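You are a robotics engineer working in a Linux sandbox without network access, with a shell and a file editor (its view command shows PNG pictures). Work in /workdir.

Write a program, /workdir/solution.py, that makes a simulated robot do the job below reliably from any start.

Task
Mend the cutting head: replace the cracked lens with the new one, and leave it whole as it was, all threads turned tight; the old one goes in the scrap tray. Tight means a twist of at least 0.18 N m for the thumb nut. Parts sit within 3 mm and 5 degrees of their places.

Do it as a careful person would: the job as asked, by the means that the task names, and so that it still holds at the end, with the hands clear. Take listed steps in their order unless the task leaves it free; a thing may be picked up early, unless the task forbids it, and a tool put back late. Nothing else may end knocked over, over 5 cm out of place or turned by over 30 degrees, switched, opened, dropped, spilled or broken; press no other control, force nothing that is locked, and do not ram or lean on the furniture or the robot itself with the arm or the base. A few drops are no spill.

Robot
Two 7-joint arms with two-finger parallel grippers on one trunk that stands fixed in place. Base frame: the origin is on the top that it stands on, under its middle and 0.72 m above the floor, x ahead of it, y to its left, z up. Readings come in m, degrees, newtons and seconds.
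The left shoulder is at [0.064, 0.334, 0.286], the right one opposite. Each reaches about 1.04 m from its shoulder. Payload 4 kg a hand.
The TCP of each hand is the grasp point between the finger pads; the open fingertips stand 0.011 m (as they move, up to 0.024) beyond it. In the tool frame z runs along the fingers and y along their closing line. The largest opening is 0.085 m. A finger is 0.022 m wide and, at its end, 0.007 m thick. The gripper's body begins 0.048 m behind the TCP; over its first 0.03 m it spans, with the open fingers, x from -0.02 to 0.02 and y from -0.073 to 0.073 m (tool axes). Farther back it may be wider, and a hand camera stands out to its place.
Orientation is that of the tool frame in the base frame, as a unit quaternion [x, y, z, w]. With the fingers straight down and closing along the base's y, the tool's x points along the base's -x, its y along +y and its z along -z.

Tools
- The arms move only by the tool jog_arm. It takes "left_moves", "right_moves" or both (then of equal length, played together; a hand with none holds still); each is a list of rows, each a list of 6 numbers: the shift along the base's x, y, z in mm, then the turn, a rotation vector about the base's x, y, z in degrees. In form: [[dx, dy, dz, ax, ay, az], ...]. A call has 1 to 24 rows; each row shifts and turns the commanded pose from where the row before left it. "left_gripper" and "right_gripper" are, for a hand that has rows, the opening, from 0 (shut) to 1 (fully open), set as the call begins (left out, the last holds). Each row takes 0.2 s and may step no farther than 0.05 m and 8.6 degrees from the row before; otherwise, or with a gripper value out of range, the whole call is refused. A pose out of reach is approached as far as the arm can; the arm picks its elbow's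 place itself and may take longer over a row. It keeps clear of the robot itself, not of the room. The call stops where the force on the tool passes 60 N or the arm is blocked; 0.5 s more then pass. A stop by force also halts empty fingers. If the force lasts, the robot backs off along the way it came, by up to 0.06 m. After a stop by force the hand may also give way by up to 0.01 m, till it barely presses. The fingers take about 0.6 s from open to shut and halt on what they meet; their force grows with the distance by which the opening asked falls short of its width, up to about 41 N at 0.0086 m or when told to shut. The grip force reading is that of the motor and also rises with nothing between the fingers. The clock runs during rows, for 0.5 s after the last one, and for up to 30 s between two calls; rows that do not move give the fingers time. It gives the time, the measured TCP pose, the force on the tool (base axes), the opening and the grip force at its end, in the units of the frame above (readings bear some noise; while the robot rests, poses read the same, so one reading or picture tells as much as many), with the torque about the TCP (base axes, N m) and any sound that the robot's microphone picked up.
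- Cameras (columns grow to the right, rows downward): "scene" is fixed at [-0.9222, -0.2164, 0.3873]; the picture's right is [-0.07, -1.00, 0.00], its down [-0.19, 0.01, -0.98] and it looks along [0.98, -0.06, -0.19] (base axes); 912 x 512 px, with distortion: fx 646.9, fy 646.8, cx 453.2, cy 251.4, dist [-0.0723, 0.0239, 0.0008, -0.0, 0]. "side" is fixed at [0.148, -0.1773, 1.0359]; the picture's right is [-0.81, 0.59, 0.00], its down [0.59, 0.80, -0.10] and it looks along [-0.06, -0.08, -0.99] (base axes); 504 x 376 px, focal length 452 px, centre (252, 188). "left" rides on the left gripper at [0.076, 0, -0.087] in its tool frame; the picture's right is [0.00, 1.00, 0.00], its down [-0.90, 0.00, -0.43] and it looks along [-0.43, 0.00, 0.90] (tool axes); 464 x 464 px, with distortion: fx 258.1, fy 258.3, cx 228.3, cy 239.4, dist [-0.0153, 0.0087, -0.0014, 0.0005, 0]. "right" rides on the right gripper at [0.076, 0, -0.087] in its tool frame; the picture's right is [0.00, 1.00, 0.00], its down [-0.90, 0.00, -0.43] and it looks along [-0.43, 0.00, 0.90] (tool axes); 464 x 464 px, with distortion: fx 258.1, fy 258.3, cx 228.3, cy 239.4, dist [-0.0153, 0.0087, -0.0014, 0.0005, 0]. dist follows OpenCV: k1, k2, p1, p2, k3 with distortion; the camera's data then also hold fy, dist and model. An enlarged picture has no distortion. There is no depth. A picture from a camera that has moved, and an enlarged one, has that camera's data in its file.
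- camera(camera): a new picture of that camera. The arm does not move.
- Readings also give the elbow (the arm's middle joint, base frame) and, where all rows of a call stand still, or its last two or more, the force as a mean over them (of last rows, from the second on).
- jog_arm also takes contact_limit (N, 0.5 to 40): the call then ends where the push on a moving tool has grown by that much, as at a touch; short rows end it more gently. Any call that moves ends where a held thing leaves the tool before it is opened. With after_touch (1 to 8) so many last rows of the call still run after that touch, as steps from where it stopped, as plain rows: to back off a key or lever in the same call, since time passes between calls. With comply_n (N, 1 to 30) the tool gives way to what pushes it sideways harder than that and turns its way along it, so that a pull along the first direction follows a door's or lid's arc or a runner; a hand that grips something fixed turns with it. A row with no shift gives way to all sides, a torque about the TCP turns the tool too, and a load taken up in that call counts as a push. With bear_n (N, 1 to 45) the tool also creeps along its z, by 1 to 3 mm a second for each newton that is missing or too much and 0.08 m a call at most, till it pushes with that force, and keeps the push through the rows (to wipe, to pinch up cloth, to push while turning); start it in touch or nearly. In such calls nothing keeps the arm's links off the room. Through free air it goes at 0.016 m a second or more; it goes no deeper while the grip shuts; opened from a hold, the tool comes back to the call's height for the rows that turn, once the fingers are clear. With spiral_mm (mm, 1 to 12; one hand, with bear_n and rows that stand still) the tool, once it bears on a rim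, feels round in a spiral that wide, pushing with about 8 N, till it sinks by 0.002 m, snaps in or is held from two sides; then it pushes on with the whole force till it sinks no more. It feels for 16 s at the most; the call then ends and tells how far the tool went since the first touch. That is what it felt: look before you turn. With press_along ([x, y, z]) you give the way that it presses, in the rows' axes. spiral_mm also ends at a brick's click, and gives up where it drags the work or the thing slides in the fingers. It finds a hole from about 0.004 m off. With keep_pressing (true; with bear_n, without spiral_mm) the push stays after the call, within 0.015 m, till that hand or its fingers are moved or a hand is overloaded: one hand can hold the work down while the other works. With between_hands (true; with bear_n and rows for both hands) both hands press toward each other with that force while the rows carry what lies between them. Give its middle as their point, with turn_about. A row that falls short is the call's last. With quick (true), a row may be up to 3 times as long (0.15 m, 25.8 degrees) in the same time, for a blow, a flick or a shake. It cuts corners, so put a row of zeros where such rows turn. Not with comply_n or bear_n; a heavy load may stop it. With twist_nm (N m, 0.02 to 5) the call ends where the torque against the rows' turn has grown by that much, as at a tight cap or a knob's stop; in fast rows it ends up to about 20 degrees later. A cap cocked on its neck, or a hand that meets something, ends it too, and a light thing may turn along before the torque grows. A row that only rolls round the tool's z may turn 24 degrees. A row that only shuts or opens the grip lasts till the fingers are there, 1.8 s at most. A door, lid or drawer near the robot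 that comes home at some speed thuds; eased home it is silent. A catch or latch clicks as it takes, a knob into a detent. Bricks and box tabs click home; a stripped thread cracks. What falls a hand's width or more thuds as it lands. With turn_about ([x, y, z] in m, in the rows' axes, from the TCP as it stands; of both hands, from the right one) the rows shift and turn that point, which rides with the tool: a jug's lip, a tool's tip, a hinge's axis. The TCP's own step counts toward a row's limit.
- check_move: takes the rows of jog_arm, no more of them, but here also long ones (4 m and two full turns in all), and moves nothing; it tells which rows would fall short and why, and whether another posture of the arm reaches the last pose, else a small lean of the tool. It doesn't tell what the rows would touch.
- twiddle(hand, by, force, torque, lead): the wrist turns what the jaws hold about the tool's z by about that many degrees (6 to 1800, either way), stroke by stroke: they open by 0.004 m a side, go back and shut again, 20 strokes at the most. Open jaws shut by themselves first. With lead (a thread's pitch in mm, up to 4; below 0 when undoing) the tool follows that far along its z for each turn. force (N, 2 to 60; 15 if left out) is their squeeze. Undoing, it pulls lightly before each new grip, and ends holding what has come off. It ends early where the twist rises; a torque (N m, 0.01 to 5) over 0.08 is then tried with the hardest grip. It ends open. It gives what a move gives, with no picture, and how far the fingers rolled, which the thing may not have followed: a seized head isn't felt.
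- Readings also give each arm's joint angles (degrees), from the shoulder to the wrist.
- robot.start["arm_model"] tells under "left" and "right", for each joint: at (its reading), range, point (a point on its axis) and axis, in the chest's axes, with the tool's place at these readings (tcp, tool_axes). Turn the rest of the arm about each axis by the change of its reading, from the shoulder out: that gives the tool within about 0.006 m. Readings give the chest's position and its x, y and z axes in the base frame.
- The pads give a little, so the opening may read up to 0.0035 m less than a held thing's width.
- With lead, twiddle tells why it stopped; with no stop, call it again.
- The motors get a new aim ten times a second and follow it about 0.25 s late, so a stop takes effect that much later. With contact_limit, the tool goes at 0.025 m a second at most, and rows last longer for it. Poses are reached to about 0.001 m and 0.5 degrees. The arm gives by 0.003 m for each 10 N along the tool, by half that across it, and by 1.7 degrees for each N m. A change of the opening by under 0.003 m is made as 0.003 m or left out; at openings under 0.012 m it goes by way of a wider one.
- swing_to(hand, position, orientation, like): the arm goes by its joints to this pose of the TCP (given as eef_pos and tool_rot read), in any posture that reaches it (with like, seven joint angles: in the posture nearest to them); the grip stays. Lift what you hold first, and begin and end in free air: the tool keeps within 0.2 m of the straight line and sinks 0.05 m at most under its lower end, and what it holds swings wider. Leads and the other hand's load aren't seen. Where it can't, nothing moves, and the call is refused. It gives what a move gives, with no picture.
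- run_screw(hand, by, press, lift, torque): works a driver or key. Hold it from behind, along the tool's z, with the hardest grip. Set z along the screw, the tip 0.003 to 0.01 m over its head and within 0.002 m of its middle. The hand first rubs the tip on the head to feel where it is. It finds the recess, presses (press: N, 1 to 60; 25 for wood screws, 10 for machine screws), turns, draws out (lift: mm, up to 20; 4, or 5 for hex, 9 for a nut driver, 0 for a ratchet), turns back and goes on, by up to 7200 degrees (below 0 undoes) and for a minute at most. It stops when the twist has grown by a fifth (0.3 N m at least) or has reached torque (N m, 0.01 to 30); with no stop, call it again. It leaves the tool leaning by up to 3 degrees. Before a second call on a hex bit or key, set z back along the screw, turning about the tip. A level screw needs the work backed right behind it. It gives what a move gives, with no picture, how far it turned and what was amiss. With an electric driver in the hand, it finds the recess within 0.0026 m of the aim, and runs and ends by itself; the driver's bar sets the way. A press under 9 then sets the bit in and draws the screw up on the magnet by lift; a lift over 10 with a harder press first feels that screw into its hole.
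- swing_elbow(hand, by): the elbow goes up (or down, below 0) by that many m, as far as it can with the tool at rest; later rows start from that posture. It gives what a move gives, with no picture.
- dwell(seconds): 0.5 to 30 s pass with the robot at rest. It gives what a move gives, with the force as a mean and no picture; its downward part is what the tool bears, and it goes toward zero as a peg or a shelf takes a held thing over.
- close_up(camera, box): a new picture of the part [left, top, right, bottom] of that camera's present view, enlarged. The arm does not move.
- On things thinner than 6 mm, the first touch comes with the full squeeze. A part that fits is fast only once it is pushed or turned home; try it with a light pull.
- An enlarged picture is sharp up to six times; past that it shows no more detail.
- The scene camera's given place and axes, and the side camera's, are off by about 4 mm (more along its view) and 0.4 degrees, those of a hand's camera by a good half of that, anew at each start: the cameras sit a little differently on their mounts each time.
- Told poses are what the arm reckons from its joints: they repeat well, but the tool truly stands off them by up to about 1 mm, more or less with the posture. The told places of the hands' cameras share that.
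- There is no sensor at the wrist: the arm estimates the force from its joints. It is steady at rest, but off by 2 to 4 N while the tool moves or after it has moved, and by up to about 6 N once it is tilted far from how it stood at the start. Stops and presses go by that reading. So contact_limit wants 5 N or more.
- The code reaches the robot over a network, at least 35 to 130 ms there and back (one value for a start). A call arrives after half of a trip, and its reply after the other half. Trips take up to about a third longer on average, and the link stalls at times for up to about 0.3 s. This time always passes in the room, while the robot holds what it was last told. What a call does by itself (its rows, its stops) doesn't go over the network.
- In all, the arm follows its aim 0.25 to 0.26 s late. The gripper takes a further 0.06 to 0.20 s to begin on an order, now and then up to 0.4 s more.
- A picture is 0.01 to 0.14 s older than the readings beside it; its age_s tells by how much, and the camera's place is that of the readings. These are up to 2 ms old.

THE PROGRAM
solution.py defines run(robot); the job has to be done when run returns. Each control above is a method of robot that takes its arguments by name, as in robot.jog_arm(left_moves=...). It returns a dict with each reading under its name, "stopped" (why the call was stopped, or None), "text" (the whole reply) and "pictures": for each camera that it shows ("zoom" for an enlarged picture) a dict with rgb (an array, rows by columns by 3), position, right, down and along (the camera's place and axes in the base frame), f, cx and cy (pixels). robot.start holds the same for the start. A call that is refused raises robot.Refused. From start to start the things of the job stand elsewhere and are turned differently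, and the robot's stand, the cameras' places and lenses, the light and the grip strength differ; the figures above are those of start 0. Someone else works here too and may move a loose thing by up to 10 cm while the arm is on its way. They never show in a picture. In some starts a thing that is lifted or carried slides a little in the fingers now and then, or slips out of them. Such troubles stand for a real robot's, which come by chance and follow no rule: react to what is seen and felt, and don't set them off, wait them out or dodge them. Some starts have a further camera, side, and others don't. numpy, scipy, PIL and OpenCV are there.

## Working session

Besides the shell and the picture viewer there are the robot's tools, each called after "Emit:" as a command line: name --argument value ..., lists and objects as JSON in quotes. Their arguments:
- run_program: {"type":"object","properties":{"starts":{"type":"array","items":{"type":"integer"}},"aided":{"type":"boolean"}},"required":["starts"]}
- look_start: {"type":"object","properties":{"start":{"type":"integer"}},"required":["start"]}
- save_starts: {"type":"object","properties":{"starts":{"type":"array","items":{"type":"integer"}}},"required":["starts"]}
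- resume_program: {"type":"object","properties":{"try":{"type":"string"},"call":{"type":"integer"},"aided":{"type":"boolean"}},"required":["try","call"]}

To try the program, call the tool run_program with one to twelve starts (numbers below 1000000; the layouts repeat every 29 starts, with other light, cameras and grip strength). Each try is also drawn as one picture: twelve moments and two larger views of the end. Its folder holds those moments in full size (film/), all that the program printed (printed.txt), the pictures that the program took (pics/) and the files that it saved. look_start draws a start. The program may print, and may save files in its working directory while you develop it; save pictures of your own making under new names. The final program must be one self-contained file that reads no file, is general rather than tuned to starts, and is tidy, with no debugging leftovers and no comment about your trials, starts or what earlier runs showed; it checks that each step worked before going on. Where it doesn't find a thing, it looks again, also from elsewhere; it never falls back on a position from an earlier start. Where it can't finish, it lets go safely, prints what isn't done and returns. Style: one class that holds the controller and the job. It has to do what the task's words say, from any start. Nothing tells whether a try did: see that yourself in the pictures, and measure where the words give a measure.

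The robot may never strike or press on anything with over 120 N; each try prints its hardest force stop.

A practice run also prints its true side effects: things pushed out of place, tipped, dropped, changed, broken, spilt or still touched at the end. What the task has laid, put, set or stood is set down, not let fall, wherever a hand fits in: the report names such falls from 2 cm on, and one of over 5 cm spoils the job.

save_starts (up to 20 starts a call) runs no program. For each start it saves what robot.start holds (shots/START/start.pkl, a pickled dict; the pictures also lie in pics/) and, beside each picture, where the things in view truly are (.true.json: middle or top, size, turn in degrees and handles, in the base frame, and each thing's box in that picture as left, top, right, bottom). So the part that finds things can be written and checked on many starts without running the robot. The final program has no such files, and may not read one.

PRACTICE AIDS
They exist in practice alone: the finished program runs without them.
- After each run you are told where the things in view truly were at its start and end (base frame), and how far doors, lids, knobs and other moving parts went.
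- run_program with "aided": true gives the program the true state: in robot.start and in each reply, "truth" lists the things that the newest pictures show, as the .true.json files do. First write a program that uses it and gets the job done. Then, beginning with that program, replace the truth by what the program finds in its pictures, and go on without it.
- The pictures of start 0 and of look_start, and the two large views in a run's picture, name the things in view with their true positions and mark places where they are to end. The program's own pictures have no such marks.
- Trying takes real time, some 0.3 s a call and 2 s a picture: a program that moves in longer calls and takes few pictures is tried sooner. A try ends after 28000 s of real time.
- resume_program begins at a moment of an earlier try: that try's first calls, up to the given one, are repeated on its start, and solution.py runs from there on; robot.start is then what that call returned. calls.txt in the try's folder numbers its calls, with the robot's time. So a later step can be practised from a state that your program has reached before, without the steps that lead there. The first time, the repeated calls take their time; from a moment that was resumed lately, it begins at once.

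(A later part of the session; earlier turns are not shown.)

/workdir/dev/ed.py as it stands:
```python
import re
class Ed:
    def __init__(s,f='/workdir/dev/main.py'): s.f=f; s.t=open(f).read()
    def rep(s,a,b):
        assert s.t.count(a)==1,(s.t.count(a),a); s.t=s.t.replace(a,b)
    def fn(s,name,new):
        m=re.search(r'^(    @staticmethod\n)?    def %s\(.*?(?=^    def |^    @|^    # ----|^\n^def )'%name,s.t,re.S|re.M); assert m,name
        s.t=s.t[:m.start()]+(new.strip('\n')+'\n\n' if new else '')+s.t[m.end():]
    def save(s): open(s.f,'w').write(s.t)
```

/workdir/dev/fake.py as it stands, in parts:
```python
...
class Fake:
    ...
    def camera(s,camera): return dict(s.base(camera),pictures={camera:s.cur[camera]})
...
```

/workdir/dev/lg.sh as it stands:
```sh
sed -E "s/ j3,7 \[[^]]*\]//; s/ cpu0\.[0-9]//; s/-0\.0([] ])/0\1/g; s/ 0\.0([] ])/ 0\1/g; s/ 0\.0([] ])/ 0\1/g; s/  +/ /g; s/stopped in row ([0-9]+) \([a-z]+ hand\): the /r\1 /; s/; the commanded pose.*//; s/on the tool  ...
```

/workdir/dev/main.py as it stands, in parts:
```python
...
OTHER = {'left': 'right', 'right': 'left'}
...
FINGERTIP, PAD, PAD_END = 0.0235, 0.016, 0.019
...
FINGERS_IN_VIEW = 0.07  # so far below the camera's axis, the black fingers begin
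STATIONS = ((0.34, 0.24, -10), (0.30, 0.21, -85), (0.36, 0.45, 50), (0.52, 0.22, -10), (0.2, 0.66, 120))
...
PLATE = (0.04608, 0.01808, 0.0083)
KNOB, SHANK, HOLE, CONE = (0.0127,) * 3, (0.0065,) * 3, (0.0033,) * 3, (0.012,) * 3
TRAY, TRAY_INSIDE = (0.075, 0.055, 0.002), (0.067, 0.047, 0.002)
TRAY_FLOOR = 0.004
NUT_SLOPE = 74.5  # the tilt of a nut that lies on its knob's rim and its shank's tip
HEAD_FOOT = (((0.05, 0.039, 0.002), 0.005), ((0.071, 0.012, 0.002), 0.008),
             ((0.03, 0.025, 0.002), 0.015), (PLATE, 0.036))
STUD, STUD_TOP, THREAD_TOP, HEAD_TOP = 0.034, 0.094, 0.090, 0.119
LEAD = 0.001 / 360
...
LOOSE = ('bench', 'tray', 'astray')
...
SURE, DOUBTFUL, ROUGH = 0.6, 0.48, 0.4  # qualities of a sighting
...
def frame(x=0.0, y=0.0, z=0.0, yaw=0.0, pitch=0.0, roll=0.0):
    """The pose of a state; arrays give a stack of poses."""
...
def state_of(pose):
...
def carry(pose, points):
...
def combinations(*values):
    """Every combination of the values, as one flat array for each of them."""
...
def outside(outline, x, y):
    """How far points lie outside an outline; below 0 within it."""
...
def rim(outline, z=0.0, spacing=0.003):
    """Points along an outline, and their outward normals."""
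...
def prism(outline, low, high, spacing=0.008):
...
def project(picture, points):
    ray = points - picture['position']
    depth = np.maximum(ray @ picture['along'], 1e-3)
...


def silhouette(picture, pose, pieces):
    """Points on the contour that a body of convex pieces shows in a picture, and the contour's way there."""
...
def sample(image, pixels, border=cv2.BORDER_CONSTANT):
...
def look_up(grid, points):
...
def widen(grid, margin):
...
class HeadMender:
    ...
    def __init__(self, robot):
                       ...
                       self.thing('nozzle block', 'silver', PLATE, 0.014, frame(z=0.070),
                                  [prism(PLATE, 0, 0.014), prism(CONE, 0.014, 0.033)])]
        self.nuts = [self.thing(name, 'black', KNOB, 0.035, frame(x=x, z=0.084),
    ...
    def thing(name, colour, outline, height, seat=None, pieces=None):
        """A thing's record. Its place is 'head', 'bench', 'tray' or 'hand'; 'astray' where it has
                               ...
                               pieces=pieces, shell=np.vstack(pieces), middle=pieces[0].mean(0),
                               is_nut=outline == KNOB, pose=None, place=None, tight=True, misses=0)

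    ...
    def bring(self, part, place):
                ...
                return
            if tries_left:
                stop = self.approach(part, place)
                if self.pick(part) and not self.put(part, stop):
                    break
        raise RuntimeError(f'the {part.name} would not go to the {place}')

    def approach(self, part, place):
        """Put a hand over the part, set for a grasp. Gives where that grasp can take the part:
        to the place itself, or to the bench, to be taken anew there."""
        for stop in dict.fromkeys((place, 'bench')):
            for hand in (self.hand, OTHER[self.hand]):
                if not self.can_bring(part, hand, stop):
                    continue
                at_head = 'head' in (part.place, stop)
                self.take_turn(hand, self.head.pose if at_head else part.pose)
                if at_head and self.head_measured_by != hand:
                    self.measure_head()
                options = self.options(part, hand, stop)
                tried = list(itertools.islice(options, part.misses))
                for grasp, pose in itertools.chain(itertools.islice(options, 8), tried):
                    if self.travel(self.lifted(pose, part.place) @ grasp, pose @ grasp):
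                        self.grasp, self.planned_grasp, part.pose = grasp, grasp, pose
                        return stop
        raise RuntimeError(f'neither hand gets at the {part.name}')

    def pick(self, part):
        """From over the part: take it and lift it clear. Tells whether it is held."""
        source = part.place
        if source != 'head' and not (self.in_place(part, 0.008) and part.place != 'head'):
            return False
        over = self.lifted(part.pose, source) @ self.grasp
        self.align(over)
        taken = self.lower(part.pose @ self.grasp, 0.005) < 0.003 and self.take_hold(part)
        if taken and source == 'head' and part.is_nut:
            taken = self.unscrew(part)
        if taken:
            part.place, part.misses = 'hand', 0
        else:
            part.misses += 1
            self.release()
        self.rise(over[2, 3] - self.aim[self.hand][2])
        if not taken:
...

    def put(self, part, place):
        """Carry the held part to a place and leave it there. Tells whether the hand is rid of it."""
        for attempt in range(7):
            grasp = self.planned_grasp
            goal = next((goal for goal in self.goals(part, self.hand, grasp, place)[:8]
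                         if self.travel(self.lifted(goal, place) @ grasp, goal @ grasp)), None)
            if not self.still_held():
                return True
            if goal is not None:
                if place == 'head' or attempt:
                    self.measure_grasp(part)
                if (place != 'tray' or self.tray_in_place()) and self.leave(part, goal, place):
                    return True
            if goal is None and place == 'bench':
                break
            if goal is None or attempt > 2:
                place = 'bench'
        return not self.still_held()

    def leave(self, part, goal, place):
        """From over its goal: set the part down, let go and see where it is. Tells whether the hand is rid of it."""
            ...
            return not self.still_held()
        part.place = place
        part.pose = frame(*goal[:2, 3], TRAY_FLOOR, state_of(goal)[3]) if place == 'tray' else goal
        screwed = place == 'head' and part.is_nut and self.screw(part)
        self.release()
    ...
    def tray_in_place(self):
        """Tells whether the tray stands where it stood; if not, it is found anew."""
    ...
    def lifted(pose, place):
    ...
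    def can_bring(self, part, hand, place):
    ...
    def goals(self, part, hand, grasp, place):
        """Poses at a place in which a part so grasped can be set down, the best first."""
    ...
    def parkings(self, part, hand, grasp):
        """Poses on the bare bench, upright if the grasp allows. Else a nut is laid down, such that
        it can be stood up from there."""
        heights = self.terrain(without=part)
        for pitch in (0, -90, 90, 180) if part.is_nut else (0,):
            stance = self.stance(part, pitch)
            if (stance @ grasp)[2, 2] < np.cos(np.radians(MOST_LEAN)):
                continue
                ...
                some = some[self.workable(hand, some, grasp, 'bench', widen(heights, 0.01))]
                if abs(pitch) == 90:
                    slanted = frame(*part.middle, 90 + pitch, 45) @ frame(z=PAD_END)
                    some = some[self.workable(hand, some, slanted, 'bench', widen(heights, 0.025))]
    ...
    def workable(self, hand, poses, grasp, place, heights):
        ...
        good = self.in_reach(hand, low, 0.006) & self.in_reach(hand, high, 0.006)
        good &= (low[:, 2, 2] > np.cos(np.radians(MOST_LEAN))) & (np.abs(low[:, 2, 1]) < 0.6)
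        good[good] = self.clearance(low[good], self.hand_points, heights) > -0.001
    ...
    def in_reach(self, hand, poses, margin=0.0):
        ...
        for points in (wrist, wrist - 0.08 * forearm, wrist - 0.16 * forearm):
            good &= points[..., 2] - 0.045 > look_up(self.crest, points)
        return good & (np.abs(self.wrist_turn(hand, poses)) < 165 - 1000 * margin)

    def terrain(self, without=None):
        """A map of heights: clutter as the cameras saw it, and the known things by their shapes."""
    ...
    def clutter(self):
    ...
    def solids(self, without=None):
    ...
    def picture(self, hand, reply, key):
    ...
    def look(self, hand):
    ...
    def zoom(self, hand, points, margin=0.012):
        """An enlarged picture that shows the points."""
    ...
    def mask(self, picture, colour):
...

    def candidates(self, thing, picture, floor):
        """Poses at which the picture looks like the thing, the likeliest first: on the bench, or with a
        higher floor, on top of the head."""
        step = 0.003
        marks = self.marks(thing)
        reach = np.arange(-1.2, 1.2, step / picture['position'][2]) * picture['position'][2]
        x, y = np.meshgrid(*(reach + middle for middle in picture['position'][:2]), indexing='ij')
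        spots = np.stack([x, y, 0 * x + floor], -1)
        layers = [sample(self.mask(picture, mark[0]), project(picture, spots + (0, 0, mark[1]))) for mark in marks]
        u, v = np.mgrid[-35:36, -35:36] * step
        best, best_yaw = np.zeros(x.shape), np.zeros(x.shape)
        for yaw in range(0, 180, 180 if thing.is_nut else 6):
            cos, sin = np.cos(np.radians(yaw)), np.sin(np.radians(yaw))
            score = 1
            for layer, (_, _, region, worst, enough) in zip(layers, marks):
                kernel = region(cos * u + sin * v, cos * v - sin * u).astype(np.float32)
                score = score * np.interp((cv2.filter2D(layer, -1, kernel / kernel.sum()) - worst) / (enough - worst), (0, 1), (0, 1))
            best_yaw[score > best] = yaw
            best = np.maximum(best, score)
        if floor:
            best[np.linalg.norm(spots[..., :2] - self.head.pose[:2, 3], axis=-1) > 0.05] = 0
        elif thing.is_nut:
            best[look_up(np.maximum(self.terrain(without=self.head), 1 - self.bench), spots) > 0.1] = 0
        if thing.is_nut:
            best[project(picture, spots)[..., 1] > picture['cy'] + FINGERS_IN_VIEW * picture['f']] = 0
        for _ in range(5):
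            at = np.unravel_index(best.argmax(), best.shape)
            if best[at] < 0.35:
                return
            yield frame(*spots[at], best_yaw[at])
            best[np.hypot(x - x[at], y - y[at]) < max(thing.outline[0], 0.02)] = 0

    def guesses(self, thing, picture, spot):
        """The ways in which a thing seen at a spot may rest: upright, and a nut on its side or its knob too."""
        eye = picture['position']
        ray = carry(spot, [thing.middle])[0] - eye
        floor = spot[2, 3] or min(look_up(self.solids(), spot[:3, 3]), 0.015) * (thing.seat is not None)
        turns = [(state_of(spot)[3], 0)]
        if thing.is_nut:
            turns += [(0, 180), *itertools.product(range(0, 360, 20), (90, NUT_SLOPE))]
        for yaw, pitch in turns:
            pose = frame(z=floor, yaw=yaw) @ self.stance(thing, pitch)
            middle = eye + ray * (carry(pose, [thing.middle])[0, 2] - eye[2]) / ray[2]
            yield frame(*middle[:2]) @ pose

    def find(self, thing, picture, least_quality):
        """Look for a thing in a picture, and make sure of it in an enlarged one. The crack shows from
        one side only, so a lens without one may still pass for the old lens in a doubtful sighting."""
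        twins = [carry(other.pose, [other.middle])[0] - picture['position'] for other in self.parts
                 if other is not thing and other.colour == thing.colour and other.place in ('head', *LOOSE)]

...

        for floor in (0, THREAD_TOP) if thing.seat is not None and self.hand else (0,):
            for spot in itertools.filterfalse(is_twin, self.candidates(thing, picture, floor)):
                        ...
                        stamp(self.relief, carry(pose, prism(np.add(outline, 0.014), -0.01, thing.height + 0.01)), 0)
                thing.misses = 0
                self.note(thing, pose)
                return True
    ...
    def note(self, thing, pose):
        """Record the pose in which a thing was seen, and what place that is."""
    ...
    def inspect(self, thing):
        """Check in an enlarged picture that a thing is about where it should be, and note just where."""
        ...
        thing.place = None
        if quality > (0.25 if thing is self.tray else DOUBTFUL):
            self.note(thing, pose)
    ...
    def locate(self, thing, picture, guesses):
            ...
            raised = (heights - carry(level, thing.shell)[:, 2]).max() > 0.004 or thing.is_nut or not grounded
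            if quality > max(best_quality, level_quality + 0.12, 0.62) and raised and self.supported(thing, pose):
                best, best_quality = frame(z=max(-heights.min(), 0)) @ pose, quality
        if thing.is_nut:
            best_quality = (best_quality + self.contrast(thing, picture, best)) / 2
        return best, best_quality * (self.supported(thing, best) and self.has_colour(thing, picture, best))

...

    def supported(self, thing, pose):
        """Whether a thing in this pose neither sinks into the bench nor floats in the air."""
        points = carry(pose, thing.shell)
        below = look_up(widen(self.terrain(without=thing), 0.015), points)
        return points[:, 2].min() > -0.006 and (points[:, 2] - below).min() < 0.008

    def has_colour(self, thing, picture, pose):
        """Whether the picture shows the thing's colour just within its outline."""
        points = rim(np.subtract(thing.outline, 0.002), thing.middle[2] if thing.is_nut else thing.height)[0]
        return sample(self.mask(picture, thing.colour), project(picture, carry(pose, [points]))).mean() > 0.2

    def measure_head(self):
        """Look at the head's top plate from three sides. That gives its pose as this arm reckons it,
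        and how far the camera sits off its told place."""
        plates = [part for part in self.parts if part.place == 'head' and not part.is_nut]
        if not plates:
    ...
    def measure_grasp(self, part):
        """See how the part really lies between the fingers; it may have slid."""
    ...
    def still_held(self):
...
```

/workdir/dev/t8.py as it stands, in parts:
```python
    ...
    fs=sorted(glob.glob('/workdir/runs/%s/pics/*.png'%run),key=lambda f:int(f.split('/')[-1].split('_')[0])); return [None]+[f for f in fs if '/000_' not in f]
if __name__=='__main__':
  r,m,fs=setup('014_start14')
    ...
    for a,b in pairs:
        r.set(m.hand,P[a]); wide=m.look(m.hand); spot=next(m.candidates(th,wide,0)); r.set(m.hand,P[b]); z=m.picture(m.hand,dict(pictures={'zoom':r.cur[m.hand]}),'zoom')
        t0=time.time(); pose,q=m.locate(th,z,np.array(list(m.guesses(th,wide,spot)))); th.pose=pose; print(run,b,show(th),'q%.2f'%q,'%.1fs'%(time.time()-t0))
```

View /tmp/m.png

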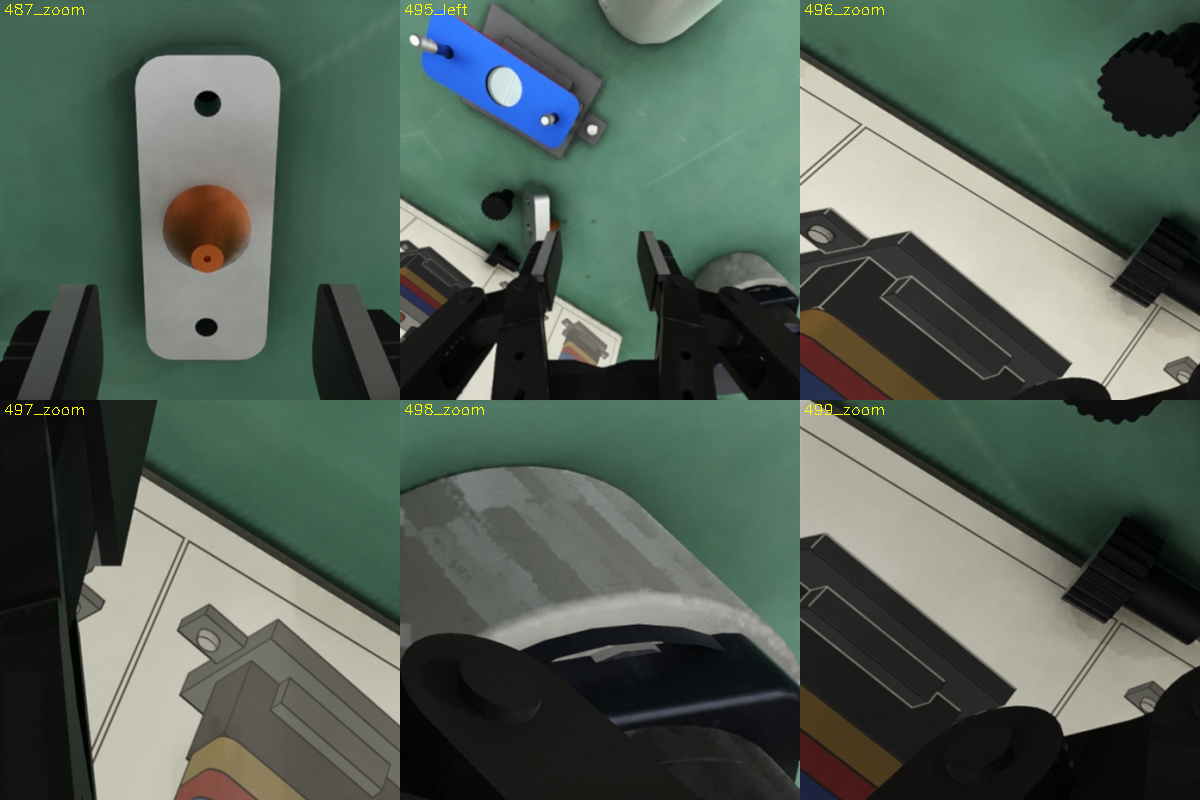

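```bash
cd /workdir/dev; pip list 2>/dev/null | grep -i "mujoco\|bullet\|trimesh\|render"; cat > t12.py <<'EOF'
from t8 import *
run='017_start134'; r,m,fs=setup(run); P=pics(run)
out=[]
for n in range(43,150):
    if 'zoom' in P[n]: continue
    r.set('left',P[n]); w=m.picture('left',r.camera('left'),'left'); px=M.project(w,np.array([.208,-.147,.013])); sc=w['f']/np.linalg.norm(w['position']-(.208,-.147,.013))
    if px.min()<0 or px.max()>464: continue
    h=.075*sc; k=200/(2*h)
    A=np.array([[k,0,-k*(px[0]-h)],[0,k,-k*(px[1]-h)]])
    im=cv2.warpAffine((w['rgb']*255).clip(0,255).astype(np.uint8),A,(200,200),flags=cv2.INTER_CUBIC)
    mk=cv2.warpAffine((np.dstack([m.mask(w,'copper'),m.mask(w,'green'),m.mask(w,'silver')])*255).astype(np.uint8),A,(200,200))
    cv2.putText(im,str(n),(2,14),0,.5,(255,255,0)); out.append(np.vstack([im,mk]))
cv2.imwrite('/tmp/m.png',np.hstack(out[:7])[...,::-1]); print(len(out))
EOF
python3 t12.py
```

```text
17
```

View /tmp/m.png

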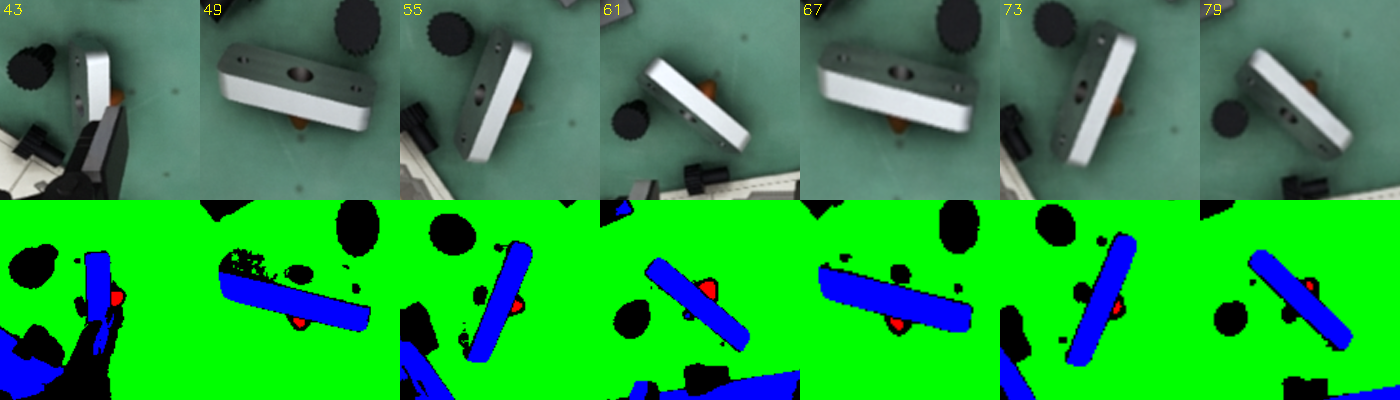

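```bash
cd /workdir; sh dev/lg.sh runs/017_start144/log.txt | grep -A14 "approach cracked" | head -18 | cut -c1-420; grep -h -A12 "approach cracked" runs/01*_start28/log.txt | grep "approach\|follow\|check" | cut -c1-200 | tail; python3 -c "
import cv2;a=cv2.imread('/workdir/runs/017_start144/map1.png');cv2.imwrite('/tmp/m.png',cv2.resize(a[140:480,40:400],None,fx=2,fy=2,interpolation=0))"
```

```text
 > approach cracked lens -> tray via tray grasp [-8.0 0 29.9 0 -30.0 0]
#377 564s r glide<align [220.2 362.0 139.6 90.2 -30.0 -0.2] F [-0.7 0.7 1.7] T-0.07 w44.4 
#378 568s r lower<pick [220.1 361.9 66.2 89.8 -30.2 0.1] F [-0.5 0.5 1.6] T0.16 w44.4 
#379 569s r grip<take_hold [220.1 361.9 66.3 89.8 -30.2 0.1] F [-0.6 0.2 1.5] T0.16 w35.2 
#380 572s r rise<pick [220.3 361.9 141.0 89.8 -30.3 0] F [-0.5 0.7 0.1] T-0.20 w35.2 
 > pick cracked lens True
#381 check(first_short<travel) 13 rows: right hand would fall short: row 13 (row 13: the arm would meet the other arm; short by 0.033 m and 0 degrees; no clear posture reaches the last pose from here; it does with the tool turned by [11.0, 10.0, 4.0] degrees about the base axes)
 > travel FAILED [108.2 525.0 90.6 89.0 -29.8 6.9]
#382 check(first_short<travel) 13 rows: right hand would fall short: row 13 (row 13: the arm would meet the other arm; short by 0.045 m and 0 degrees; no clear posture reaches the last pose from here; it does with the tool turned by [11.0, 9.0, 5.0] degrees about the base axes)
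 > travel FAILED [113.8 532.6 93.8 88.7 -35.8 7.4]
#384 576s r follow<travel [287.8 492.3 84.5 89.8 -30.2 0.1] F [-0.8 -0.9 -0.4] T0.05 w35.2 
 > fit p25 cracked lens [287.4 499.9 54.8 89.9 -0.2 0.1] q0.87 d[-0.5 0.4 0.1 0.1 0 0] TRUE [287 500] z55 yaw90 tilt0
 > measure_grasp [-7.5 -0.3 29.8 -0.1 -30.0 0]
#386 579s r lower<set_down [287.6 492.1 30.3 89.8 -30.2 0.1] F [-1.2 0 3.8] T-0.06 w35.2 
#387 580s r grip<release [287.4 491.4 28.3 89.8 -29.8 0.1] F [-0.8 -0.3 1.1] T-0.14 w44.4 
--
 > approach cracked lens -> tray via tray grasp [-8.0 0 29.9 0 -30.0 0]
 > locate p27 cracked lens [287.6 499.8 0 89.9 0 0] q1.00 TRUE [288 500] z0 yaw90 tilt0
   > approach cracked lens -> bench via bench grasp [-1.7 0.0 27.6 0.0 -6.0 0.0] cpu0.1
#238 486s r follow<travel [324.1 110.5 82.7 60.1 -5.9 0.2] F [-0.7 1.5 1.7] T0.02 w35.3 j3,7 [-34 -27]  
   > approach cracked lens -> tray via tray grasp [0.0 0.0 26.5 0.0 -0.0 0.0] cpu0.4
#587 1072s l follow<travel [190.0 394.7 201.5 62.1 5.7 -6.3] F [1.2 -2.3 -1.4] T0.11 w35.3 j3,7 [32 -31]  
#588 1075s l follow<travel [107.4 548.4 92.0 62.1 5.9 -6.4] F [0.0 -2.1 -0.8] T0.02 w35.3 j3,7 [52 61]  
```

View /tmp/m.png

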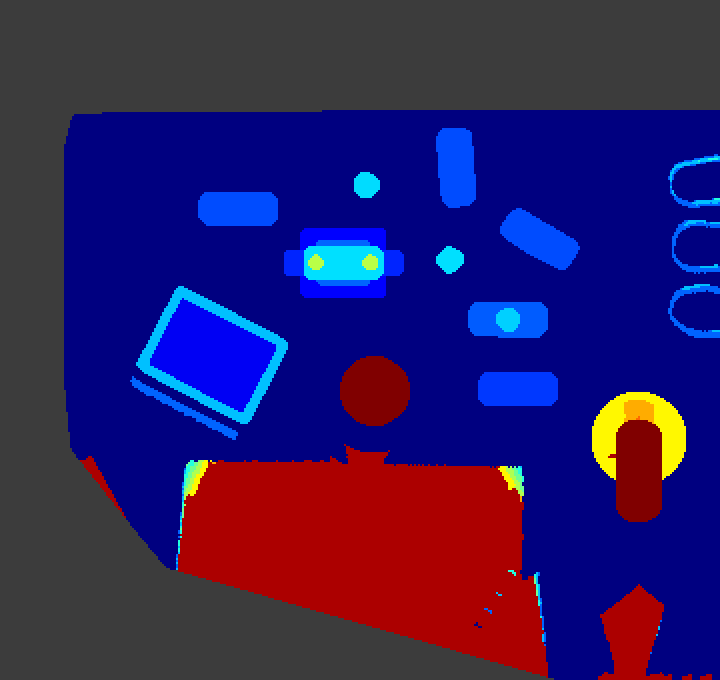

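```bash
cd /workdir/dev; cat > e_.py <<'EOF'
from ed import Ed
e=Ed()
e.rep("import re\nfrom types","import re\nfrom collections import Counter\nfrom types")
e.rep("KNOB, SHANK, HOLE, CONE = (0.0127,) * 3, (0.0065,) * 3, (0.0033,) * 3, (0.012,) * 3",
      "KNOB, SHANK, HOLE, CONE, CONE_TIP = (0.0127,) * 3, (0.0065,) * 3, (0.0033,) * 3, (0.012,) * 3, (0.004,) * 3")
e.rep("""its shank's tip
""","""its shank's tip
NOZZLE_SLOPE = 126.4  # the tilt of the nozzle block when it lies on a long edge and its cone
TIPPING = 52  # a plate set on a long edge at this tilt settles flat
""")
e.rep("[prism(PLATE, 0, 0.014), prism(CONE, 0.014, 0.033)])]",
      "[prism(PLATE, 0, 0.014), np.vstack([rim(CONE, 0.014)[0], rim(CONE_TIP, 0.033)[0]])])]")
e.rep("tight=True, misses=0)","tight=True, misses=0, balks=Counter())")
e.rep("""        toppled or lies on something else; None while unknown.\"\"\"""",
"""        toppled or lies on something else; None while unknown. Misses count the failed grasps, and
        balks how often a hand that held it found no way to a place.\"\"\"""")
e.fn('approach','''
    def approach(self, part, place):
        """Put a hand over the part, set for a grasp. Gives where that grasp can take the part: to the
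        place itself, or to the bench, to be taken anew there; None if neither hand gets at it."""
        for stop in dict.fromkeys((place, 'bench')):
            for hand in sorted((self.hand, OTHER[self.hand]), key=lambda hand: part.balks[hand, stop]):
                if not self.can_bring(part, hand, stop):
                    continue
                at_head = 'head' in (part.place, stop)
                self.take_turn(hand, self.head.pose if at_head else part.pose)
                if at_head and self.head_measured_by != hand:
                    self.measure_head()
                options = self.options(part, hand, stop)
                tried = list(itertools.islice(options, part.misses + 2 * part.balks[hand, stop]))
                for grasp, pose in itertools.chain(itertools.islice(options, 8), tried):
                    if self.travel(self.lifted(pose, part.place) @ grasp, pose @ grasp):
                        self.grasp, self.planned_grasp, part.pose = grasp, grasp, pose
                        return stop
        return None

    def make_way(self, part):
        """For a part that neither hand gets at: shift a part that lies close by, else look again from elsewhere."""
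        for other in self.parts:
            if other is not part and other.place in LOOSE and self.can_bring(other, self.hand, 'bench'):
                if cdist(carry(part.pose, part.shell), carry(other.pose, other.shell)).min() < 0.022:
                    if self.approach(other, 'bench') and self.pick(other):
                        self.put(other, 'bench')
                    if other.place is None:
                        self.search(other)
                    return
        part.misses += 1
        if part.misses > 3:
            raise RuntimeError(f'neither hand gets at the {part.name}')
        self.search(part, skip=part.misses)
''')
e.rep("""            if tries_left:
                stop = self.approach(part, place)
                if self.pick(part) and not self.put(part, stop):
                    break
""","""            if self.held or not tries_left:
                break
            stop = self.approach(part, place)
            if stop is None:
                self.make_way(part)
            elif self.pick(part):
                self.put(part, stop)
""")
e.fn('put','''
    def put(self, part, place):
        """Carry the held part to a place and leave it there; failing that, on the bench."""
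        for attempt in range(7):
            grasp = self.planned_grasp
            goal = next((goal for goal in self.goals(part, self.hand, grasp, place)[:8]
                         if self.travel(self.lifted(goal, place) @ grasp, goal @ grasp)), None)
            if not self.still_held() or goal is None and place == 'bench':
                return
            if goal is not None:
                if place == 'head' or attempt:
                    self.measure_grasp(part)
                if (place != 'tray' or self.tray_in_place()) and self.leave(part, goal, place):
                    return
            if goal is None or attempt > 2 and place != 'bench':
                part.balks[self.hand, place] += 1
                place = 'bench'
''')
e.fn('grasps','''
    @staticmethod
    def grasps(part):
        """Poses of the hand in the part's frame, the plainest first. A nut is taken from above to turn it,
        at a slant to stand it up or to lay it down, and from its side or end to end to shift it.
        A plate is taken across its width, or by its faces when it is on edge."""
        if part.is_nut:
            above = frame(*part.middle, pitch=np.array([0, -6, 6, -12, 12])) @ frame(z=PAD)
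            pitch = np.array([45, 35, -55, -48, 90, -90, 70, -70, 110, -110, 135, -135, 145, -145, 180])
            by_shank = np.abs(np.abs(pitch) - 140) < 10
            around = frame(z=np.where(by_shank, 0.009, part.middle[2]), pitch=pitch) @ frame(z=PAD_END)
            lean, shift, yaw = combinations([0, -15, 15, -30], [0, -0.005, 0.005], [90, -90])
            ends = frame(z=part.height / 2, pitch=90) @ frame(y=shift, yaw=yaw, pitch=lean) @ frame(z=PAD_END)
            return np.concatenate([above, around, ends])
        pitch, shift = combinations([0, -6, 6, -12, 12, -18, 18, -30], [0, -0.012, 0.012, -0.022, 0.022, -0.03, 0.03])
        order = np.argsort(np.abs(pitch) + 700 * np.abs(shift), kind='stable')
        height = 0.0105 + 0.011 * np.sin(np.radians(np.abs(pitch)))
        across = frame(x=shift, z=height, pitch=pitch)[order]
        lean, shift, side = combinations([0, -15, 15], [0.03, -0.03], [1, -1])
        faces = frame(shift, side * 0.0115, part.height / 2, roll=-90 * side) @ frame(pitch=lean)
        return np.concatenate([across, faces]) @ frame(z=PAD)
''')
e.fn('stance','''
    @staticmethod
    def stance(part, tilt):
        """The pose of a part that rests on the origin, tipped over by an angle: a plate about its length."""
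        pose = (frame(pitch=tilt) if part.is_nut else frame(roll=tilt)) @ frame(*-part.middle)
        return frame(z=-carry(pose, part.shell)[:, 2].min()) @ pose
''')
e.rep("""        \"\"\"Poses on the bare bench, upright if the grasp allows. Else a nut is laid down, such that
        it can be stood up from there.\"\"\"
        heights = self.terrain(without=part)
        for pitch in (0, -90, 90, 180) if part.is_nut else (0,):
            stance = self.stance(part, pitch)
""","""        \"\"\"Poses on the bare bench, upright if the grasp allows. Else a plate is tipped so that it
        settles flat, and a nut is laid down such that it can be stood up from there.\"\"\"
        heights = self.terrain(without=part)
        for tilt in (0, -90, 90, 180) if part.is_nut else (0, TIPPING, -TIPPING):
            stance = self.stance(part, tilt)
""")
e.rep("""                if abs(pitch) == 90:
                    slanted = frame(*part.middle, 90 + pitch, 45)""","""                if abs(tilt) == 90:
                    slanted = frame(*part.middle, 90 + tilt, 45)""")
e.rep("(np.abs(low[:, 2, 1]) < 0.6)","(np.abs(low[:, 2, 1]) < 0.63)")
e.rep("""        part.place = place
        part.pose = frame(*goal[:2, 3], TRAY_FLOOR, state_of(goal)[3]) if place == 'tray' else goal
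""","""        part.place, part.pose = place, goal
        if place != 'head' and not part.is_nut:
            part.pose = frame(*goal[:2, 3], TRAY_FLOOR * (place == 'tray'), state_of(goal)[3])
""")
e.rep("""        \"\"\"Whether the arm, elbow up, reaches the poses with a margin to spare, its forearm above the clutter.\"\"\"""",
"""        \"\"\"Whether the arm, elbow up, reaches the poses with a margin to spare, its forearm clear of the
        clutter and of the other arm.\"\"\"""")
e.rep("""            good &= points[..., 2] - 0.045 > look_up(self.crest, points)
""","""            good &= points[..., 2] - 0.045 > look_up(self.crest, points)
            good &= np.linalg.norm((points - self.shoulder[OTHER[hand]])[..., :2], axis=-1) > 0.088
""")
e.fn('marks','''
    def looks(self, thing):
        """The ways a thing may look from above. Each is a row of marks: (colour, height, region, the share
        of it in that colour that scores nothing, and the share that scores in full)."""
        if thing is self.head:
            return [(('black', HEAD_TOP - 0.004, lambda x, y: np.hypot(x - STUD, y) < 0.011, 0, 0.95),
                     ('black', HEAD_TOP - 0.004, lambda x, y: np.hypot(x + STUD, y) < 0.011, 0, 0.95),
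                     ('copper', 0.09, lambda x, y: np.hypot(x, y) < 0.008, 0, 0.8),
                     ('silver', 0.084, lambda x, y: outside(PLATE, x, y) < 0, 0, 0.6),
                     ('green', 0, lambda x, y: np.abs(np.hypot(x, 1.3 * y) - 0.09) < 0.012, 0, 0.4))]

        def marks(outline, core=0.0):
            def body(x, y):
                return (outside(outline, x, y) < 0) & (np.hypot(x, y) >= core)

            def around(x, y):
                return np.abs(outside(outline, x, y) - 0.011) < 0.007

            colour, height = thing.colour, thing.middle[2]
            return (colour, height, body, 0, 1), (colour, height, around, 1, 0), ('green', height, around, -1, 0.6)

        if thing.outline == PLATE:
            return [marks(PLATE, 0.014), marks((PLATE[0], 0.006, 0.002))]
        return [marks(np.add(thing.outline, 0.007 if thing is self.tray else 0))]
''')
e.fn('candidates','''
    def candidates(self, thing, picture, floor):
        """Poses at which the picture looks like the thing, the likeliest first: on the bench, or with a
        higher floor, on the head."""
        step = 0.003
        looks = self.looks(thing)
        reach = np.arange(-1.2, 1.2, step / picture['position'][2]) * picture['position'][2]
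        x, y = np.meshgrid(*(reach + middle for middle in picture['position'][:2]), indexing='ij')
        spots = np.stack([x, y, 0 * x + floor], -1)
        layers = [sample(self.mask(picture, mark[0]), project(picture, spots + (0, 0, mark[1]))) for mark in looks[0]]
        u, v = np.mgrid[-35:36, -35:36] * step
        best, best_yaw = np.zeros(x.shape), np.zeros(x.shape)
        for yaw, marks in itertools.product(range(0, 180, 180 if thing.is_nut else 6), looks):
            cos, sin = np.cos(np.radians(yaw)), np.sin(np.radians(yaw))
            score = 1
            for layer, (_, _, region, worst, enough) in zip(layers, marks):
                kernel = region(cos * u + sin * v, cos * v - sin * u).astype(np.float32)
                share = cv2.filter2D(layer, -1, kernel / kernel.sum())
                score = score * np.clip((share - worst) / (enough - worst), 0, 1)
            best_yaw[score > best] = yaw
            best = np.maximum(best, score)
        if floor:
            best[np.linalg.norm(spots[..., :2] - self.head.pose[:2, 3], axis=-1) > 0.07] = 0
        elif thing.is_nut or thing is self.covers[-1]:
            best[look_up(np.maximum(self.terrain(without=self.head), 1 - self.bench), spots) > 0.1] = 0
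        if thing.is_nut:
            best[project(picture, spots)[..., 1] > picture['cy'] + FINGERS_IN_VIEW * picture['f']] = 0
        for _ in range(5):
            at = np.unravel_index(best.argmax(), best.shape)
            if best[at] < 0.35:
                return
            yield frame(*spots[at], best_yaw[at])
            best[np.hypot(x - x[at], y - y[at]) < max(thing.outline[0], 0.02)] = 0
''')
e.fn('guesses','''
    def guesses(self, thing, picture, spot):
        """The ways in which a thing seen at a spot may rest: upright, a nut on its side or its knob too,
        and a plate on edge, where only its upper side may have shown."""
        eye, yaw = picture['position'], state_of(spot)[3]
        ray = carry(spot, [thing.middle])[0] - eye
        floor = spot[2, 3] or min(look_up(self.solids(), spot[:3, 3]), 0.015) * (thing.seat is not None)
        rests = [(yaw, 0, 0)]
        if thing.is_nut:
            rests += [(0, 180, 0), *itertools.product(range(0, 360, 20), (90, NUT_SLOPE), (0,))]
        elif thing.seat is not None and self.hand:
            tilts = (90, NOZZLE_SLOPE)[:len(thing.pieces)]
            rests += itertools.product((yaw, yaw + 180), tilts, (0, PLATE[1]))
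        for yaw, tilt, aside in rests:
            pose = frame(z=floor, yaw=yaw) @ self.stance(thing, tilt)
            shown = carry(pose, [thing.middle + (0, aside, 0)])[0]
            yield frame(*eye + ray * (shown[2] - eye[2]) / ray[2] - shown) @ pose
''')
e.rep("for floor in (0, THREAD_TOP) if thing.seat","for floor in (0, THREAD_TOP, thing.seat[2, 3]) if thing.seat")
e.rep("""                thing.misses = 0
                self.note(thing, pose)""","""                if thing.pose is not None and np.linalg.norm((pose - thing.pose)[:3, 3]) > 0.02:
                    thing.misses = 0
                self.note(thing, pose)""")
e.fn('search','''
    def search(self, thing, skip=0):
        """Find a thing that is not where it was: look from here, then from all round, then with the other
        hand, leaving out the first views if asked. A doubtful sighting counts only in the second round."""
        last = thing.pose[:3, 3] * (1, 1, 0)
        if thing.seat is not None and np.linalg.norm(last - self.head.pose[:3, 3]) < 0.06 and not skip:
            thing.place, thing.pose = 'head', self.head.pose @ thing.seat
            if self.inspect(thing) and thing.place == 'head':
                return
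        thing.place = None
        hands = (self.hand,) if self.held else (self.hand, OTHER[self.hand])
        for hand, least_quality in itertools.product(hands, (ROUGH,) if thing is self.tray else (SURE, DOUBTFUL)):
            self.take_turn(hand, self.head.pose)
            views = [None, *self.views(last, 0.2, 0.06, 0.04), *self.views(last, 0.33, 0.08, 0.04),
                     *(self.station(hand, number) for number in range(len(STATIONS)))]
            for view in views[skip:]:
                if (view is None or self.travel(view)) and self.find(thing, self.look(hand), least_quality):
                    return
                self.still_held()
        raise RuntimeError(f'the {thing.name} is nowhere to be seen')
''')
e.rep("(0.25 if thing is self.tray else DOUBTFUL):","(0.25 if thing is self.tray else DOUBTFUL):")
e.fn('contrast','''
    def flanks(self, thing, picture, pose, distance):
        """Pixels at a distance within and without a thing's contour."""
        points, ways = self.contour(thing, pose, picture)
        pixels = project(picture, carry(pose, points))
        along = project(picture, carry(pose, points + 1e-4 * ways)) - pixels
        across = along[:, ::-1] * (-1, 1) / (np.linalg.norm(along, axis=1, keepdims=True) + 1e-12)
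        across *= distance * picture['f'] / np.linalg.norm(pose[:3, 3] - picture['position'])
        return np.stack([pixels - across, pixels + across])

    def contrast(self, nut, picture, pose):
        """The share of a nut's contour that is sharply darker within than without, as a shadow's is not."""
        within, without = sample(picture['hsv'][..., 2], self.flanks(nut, picture, pose, 0.0008))
        return (without > 1.5 * within).mean()
''')
e.fn('supported','''
    def supported(self, thing, pose):
        """Whether a thing in this pose neither sinks into the bench or the head nor floats in the air."""
        points = carry(pose, thing.shell)
        sunk = np.median(look_up(self.solids(without=thing), points) - points[:, 2])
        below = look_up(widen(self.terrain(without=thing), 0.015), points)
        return points[:, 2].min() > -0.006 and sunk < 0.002 and (points[:, 2] - below).min() < 0.008
''')
e.fn('has_colour','''
    def has_colour(self, thing, picture, pose):
        """Whether the picture shows the thing's colour just within its contour, and the nozzle's cone in copper."""
        if thing is self.covers[-1]:
            cone = project(picture, carry(pose, [prism(CONE_TIP, 0.027, 0.031)]))
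            if not sample(self.mask(picture, 'copper'), cone).any():
                return False
        return sample(self.mask(picture, thing.colour), self.flanks(thing, picture, pose, 0.002))[0].mean() > 0.2
''')
e.save()
EOF
python3 e_.py
cat > t12.py <<'EOF'
from t8 import *
def go(run,k,ns,prep=None,thr=.6):
    r,m,fs=setup(run); P=pics(run); th=m.parts[k]
    if prep: prep(m)
    for n in ns:
        if 'zoom' in P[n] or 'right' in P[n]: continue
        r.set('left',P[n]); w=m.picture('left',r.camera('left'),'left'); th.place=None; Q.clear(); t0=time.time()
        ok=m.find(th,w,thr); print(n,ok and (show(th),S(th.pose)),Q,'%.1fs'%(time.time()-t0))
    return m
def prep(m):
    for p in m.nuts: p.place=None
if __name__=='__main__':
    m=go('017_start134',4,range(43,100),prep)
EOF
python3 t12.py
```

```text
43 False ['0.00', '0.00', '0.00', '0.00', '0.00', '0.00', '0.00', '0.00'] 7.6s
49 False ['0.00', '0.00', '0.00', '0.00', '0.00', '0.00', '0.00'] 9.0s
55 False ['0.00', '0.00', '0.00', '0.00', '0.00', '0.00', '0.00'] 8.5s
61 False ['0.00', '0.00', '0.00', '0.00', '0.00', '0.00', '0.00'] 9.4s
67 False ['0.00', '0.00', '0.00', '0.00', '0.00', '0.00'] 15.6s
73 False ['0.00', '0.00', '0.00', '0.00', '0.00', '0.00', '0.00'] 14.4s
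79 False ['0.00', '0.00', '0.00', '0.00', '0.00', '0.00', '0.00'] 14.1s
85 False ['0.00', '0.00', '0.00', '0.00', '0.00'] 12.5s
91 False ['0.00', '0.00', '0.00', '0.00', '0.00'] 12.8s
97 False ['0.00', '0.00', '0.00', '0.00', '0.00'] 13.1s
```

```bash
cd /workdir/dev; cat > t_.py <<'EOF'
from t12 import *
run='017_start134'; r,m,fs=setup(run); P=pics(run); th=m.parts[4]; prep(m); th.place=None
for n in (49,55,61,73):
    r.set('left',P[n]); w=m.picture('left',r.camera('left'),'left')
    c=list(m.candidates(th,w,0)); print([S(s)[:4] for s in c])
    g=np.array(list(m.guesses(th,w,c[0]))); z=m.zoom('left',np.vstack(M.carry(g,th.shell)))
    for gg in g:
        p,q=m.fit(th,z,gg,(.005,.005,0,10,0,0),level=True); print('  ',S(gg),S(p),round(q,2),m.supported(th,p),m.has_colour(th,z,p))
EOF
python3 t_.py
```

```text
[[207, -142, 0, 72], [243, -25, 0, 120], [207, 8, 0, 126], [87, -364, 0, 72], [192, -187, 0, 72]]
   [207, -142, 0, 72, 0, 0] [208, -140, 0, 77, 0, 0] 0.11 True False
   [199, -142, 18, 72, 0, 90] [199, -142, 18, 71, 0, 90] 0.31 True False
   [197, -145, 18, 72, 0, 90] [199, -142, 18, 71, 0, 90] 0.29 True False
   [200, -143, 23, 72, 0, 126] [200, -142, 23, 72, 0, 126] 0.32 True False
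   [188, -142, 23, 72, 0, 126] [190, -140, 23, 72, 0, 126] 0.26 True False
   [212, -146, 18, -108, 0, 90] [213, -147, 18, -108, 0, 90] 0.41 True False
   [210, -149, 18, -108, 0, 90] [212, -150, 18, -108, 0, 90] 0.41 True False
   [211, -146, 23, -108, 0, 126] [214, -147, 23, -108, 0, 126] 0.24 True True
   [219, -152, 23, -108, 0, 126] [220, -149, 23, -108, 0, 126] 0.26 True True
[[210, -140, 0, 72], [21, -308, 0, 24], [171, 67, 0, 84], [339, -188, 0, 126], [243, -47, 0, 126]]
   [210, -140, 0, 72, 0, 0] [206, -138, 0, 71, 0, 0] 0.1 True False
   [201, -140, 18, 72, 0, 90] [201, -140, 18, 71, 0, 90] 0.3 True False
   [197, -145, 18, 72, 0, 90] [199, -146, 18, 72, 0, 90] 0.28 True False
   [202, -141, 23, 72, 0, 126] [202, -140, 23, 72, 0, 126] 0.31 True False
   [189, -142, 23, 72, 0, 126] [191, -140, 23, 72, 0, 126] 0.29 True False
   [214, -145, 18, -108, 0, 90] [214, -145, 18, -109, 0, 90] 0.31 True False
   [210, -150, 18, -108, 0, 90] [212, -151, 18, -109, 0, 90] 0.29 True False
   [213, -144, 23, -108, 0, 126] [217, -145, 23, -108, 0, 126] 0.21 True True
   [220, -152, 23, -108, 0, 126] [220, -152, 23, -108, 0, 126] 0.23 True True
[[214, -144, 0, 72], [322, -162, 0, 0], [190, 51, 0, 120], [217, 9, 0, 120], [418, -264, 0, 162]]
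   [214, -144, 0, 72, 0, 0] [221, -146, 0, 71, 0, 0] 0.28 True False
   [204, -143, 18, 72, 0, 90] [204, -143, 18, 72, 0, 90] 0.19 True False
   [197, -145, 18, 72, 0, 90] [198, -141, 18, 71, 0, 90] 0.26 True False
   [205, -144, 23, 72, 0, 126] [207, -144, 23, 72, 0, 126] 0.3 True False
   [189, -142, 23, 72, 0, 126] [193, -140, 23, 72, 0, 126] 0.28 True False
   [217, -148, 18, -108, 0, 90] [216, -145, 18, -108, 0, 90] 0.22 True False
   [210, -150, 18, -108, 0, 90] [208, -160, 18, -113, 0, 90] 0.17 True False
   [215, -147, 23, -108, 0, 126] [219, -147, 23, -100, 0, 126] 0.19 True True
   [220, -152, 23, -108, 0, 126] [220, -148, 23, -109, 0, 126] 0.23 True True
[[209, -143, 0, 72], [185, 61, 0, 108], [20, -308, 0, 30], [-25, 112, 0, 120], [236, -32, 0, 126]]
   [209, -143, 0, 72, 0, 0] [212, -141, 0, 72, 0, 0] 0.11 True False
   [201, -141, 18, 72, 0, 90] [200, -140, 18, 72, 0, 90] 0.21 True False
   [198, -143, 18, 72, 0, 90] [200, -140, 18, 72, 0, 90] 0.21 True False
   [202, -142, 23, 72, 0, 126] [201, -143, 23, 72, 0, 126] 0.28 True False
   [190, -140, 23, 72, 0, 126] [191, -139, 23, 72, 0, 126] 0.26 True False
   [214, -146, 18, -108, 0, 90] [214, -143, 18, -109, 0, 90] 0.28 True False
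   [211, -147, 18, -108, 0, 90] [213, -148, 18, -108, 0, 90] 0.25 True False
   [212, -145, 23, -108, 0, 126] [216, -147, 23, -108, 0, 126] 0.22 True True
   [221, -150, 23, -108, 0, 126] [220, -149, 23, -108, 0, 126] 0.21 True True
```

```bash
cd /workdir/dev; cat > t_.py <<'EOF'
from t12 import *
run='017_start134'; r,m,fs=setup(run); P=pics(run); th=m.parts[4]; prep(m); th.place=None; out=[]
for n in (49,55,61):
    r.set('left',P[n]); w=m.picture('left',r.camera('left'),'left')
    c=list(m.candidates(th,w,0))
    g=np.array(list(m.guesses(th,w,c[0]))); z=m.zoom('left',np.vstack(M.carry(g,th.shell)))
    p,q=m.fit(th,z,g[-1],(.005,.005,0,10,0,0),level=True)
    im=(z['rgb']*255).clip(0,255).astype(np.uint8).copy()
    for d,col in ((0,(255,0,0)),(.002,(255,255,0))):
        for x in m.flanks(th,z,p,d)[1]: cv2.circle(im,tuple(np.rint(x).astype(int).tolist()),1,col,-1)
    out.append(im)
cv2.imwrite('/tmp/m.png',np.hstack(out)[...,::-1])
EOF
python3 t_.py
```

```text
(no output)
```

View /tmp/m.png

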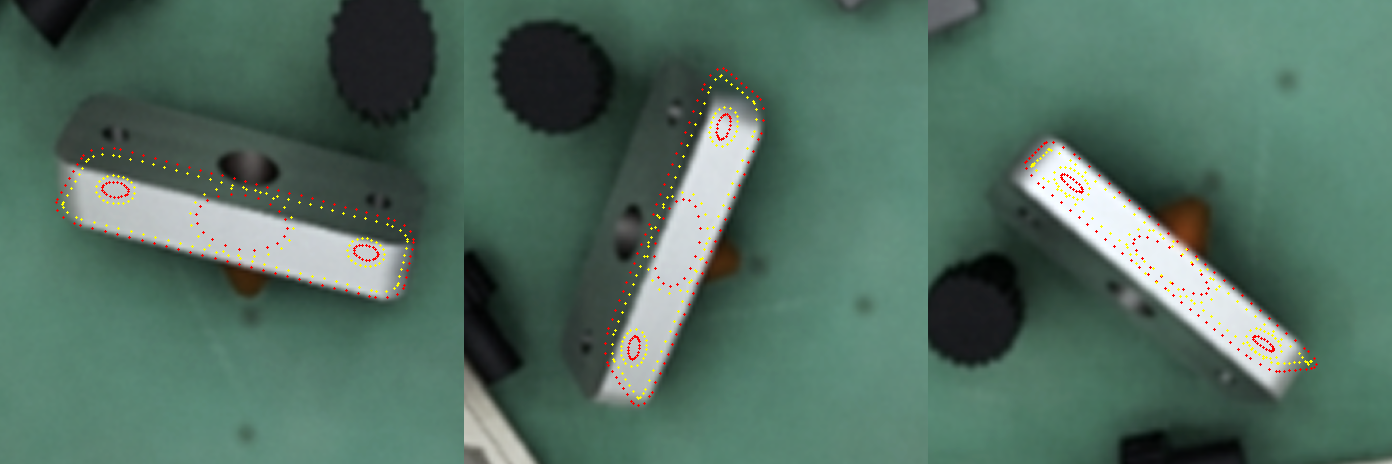

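```bash
cd /workdir/dev; cat > e_.py <<'EOF'
from ed import Ed
e=Ed()
e.fn('contour','''
    def contour(self, thing, pose, picture):
        """The edges by which a thing is measured, in its own frame, and the way they run: the silhouette of
        a nut or the tray; of a plate, the face that is up, with its holes and cone."""
        if thing.outline != PLATE:
            points, ways = silhouette(picture, pose, thing.pieces)
            if thing is self.held:
                aside = np.abs(carry(np.linalg.inv(self.grasp), points)[:, 1])
                return points[aside < aside.max() - 0.0023], ways[aside < aside.max() - 0.0023]
            return points, ways
        if abs(pose[2, 1]) > 0.75:
            up = np.sign(pose[2, 1])
            side = prism(PLATE, 0, thing.height, 0.002)
            points, ways = silhouette(picture, pose, [side[up * side[:, 1] > 0.01]])
            outer, outer_ways = silhouette(picture, pose, thing.pieces)
            cone = np.flatnonzero(outer[:, 2] > thing.height + 0.001)[::3]
            return np.vstack([points, outer[cone]]), np.vstack([ways, outer_ways[cone]])
        circles = [(CONE, 0)] if thing.colour == 'silver' else []
        if thing is not self.head and thing.place != 'head':
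            circles += [(HOLE, STUD), (HOLE, -STUD)]
        edges = [rim(PLATE, thing.height)]
        for circle, x in circles:
            points, normals = rim(circle, thing.height, circle[0] / 3)
            edges.append((points + (x, 0, 0), -normals))
        points, normals = map(np.vstack, zip(*edges))
        return points, np.cross((0, 0, 1), normals)
''')
e.save()
EOF
python3 e_.py; python3 t_.py; python3 t12.py
```

```text
43 False ['0.00', '0.00', '0.00', '0.00', '0.00', '0.00', '0.00', '0.00'] 7.7s
49 False ['0.50', '0.00', '0.00', '0.00', '0.00', '0.00', '0.00'] 5.0s
55 False ['0.00', '0.00', '0.00', '0.00', '0.00', '0.00', '0.00'] 5.1s
61 False ['0.00', '0.00', '0.00', '0.00', '0.00', '0.00', '0.00'] 4.6s
67 False ['0.43', '0.00', '0.00', '0.00', '0.00', '0.00'] 11.5s
73 False ['0.00', '0.00', '0.00', '0.00', '0.00', '0.00', '0.00'] 9.0s
79 ('astray mid [ 214.8 -147.5   18.7] axis [-0.76  0.25 -0.59]', [220, -149, 23, -108, 0, 126]) ['0.64'] 3.0s
85 False ['0.00', '0.00', '0.00', '0.00', '0.00'] 8.4s
91 False ['0.00', '0.00', '0.00', '0.00', '0.00'] 9.2s
97 False ['0.00', '0.00', '0.00', '0.00', '0.00'] 8.8s
```

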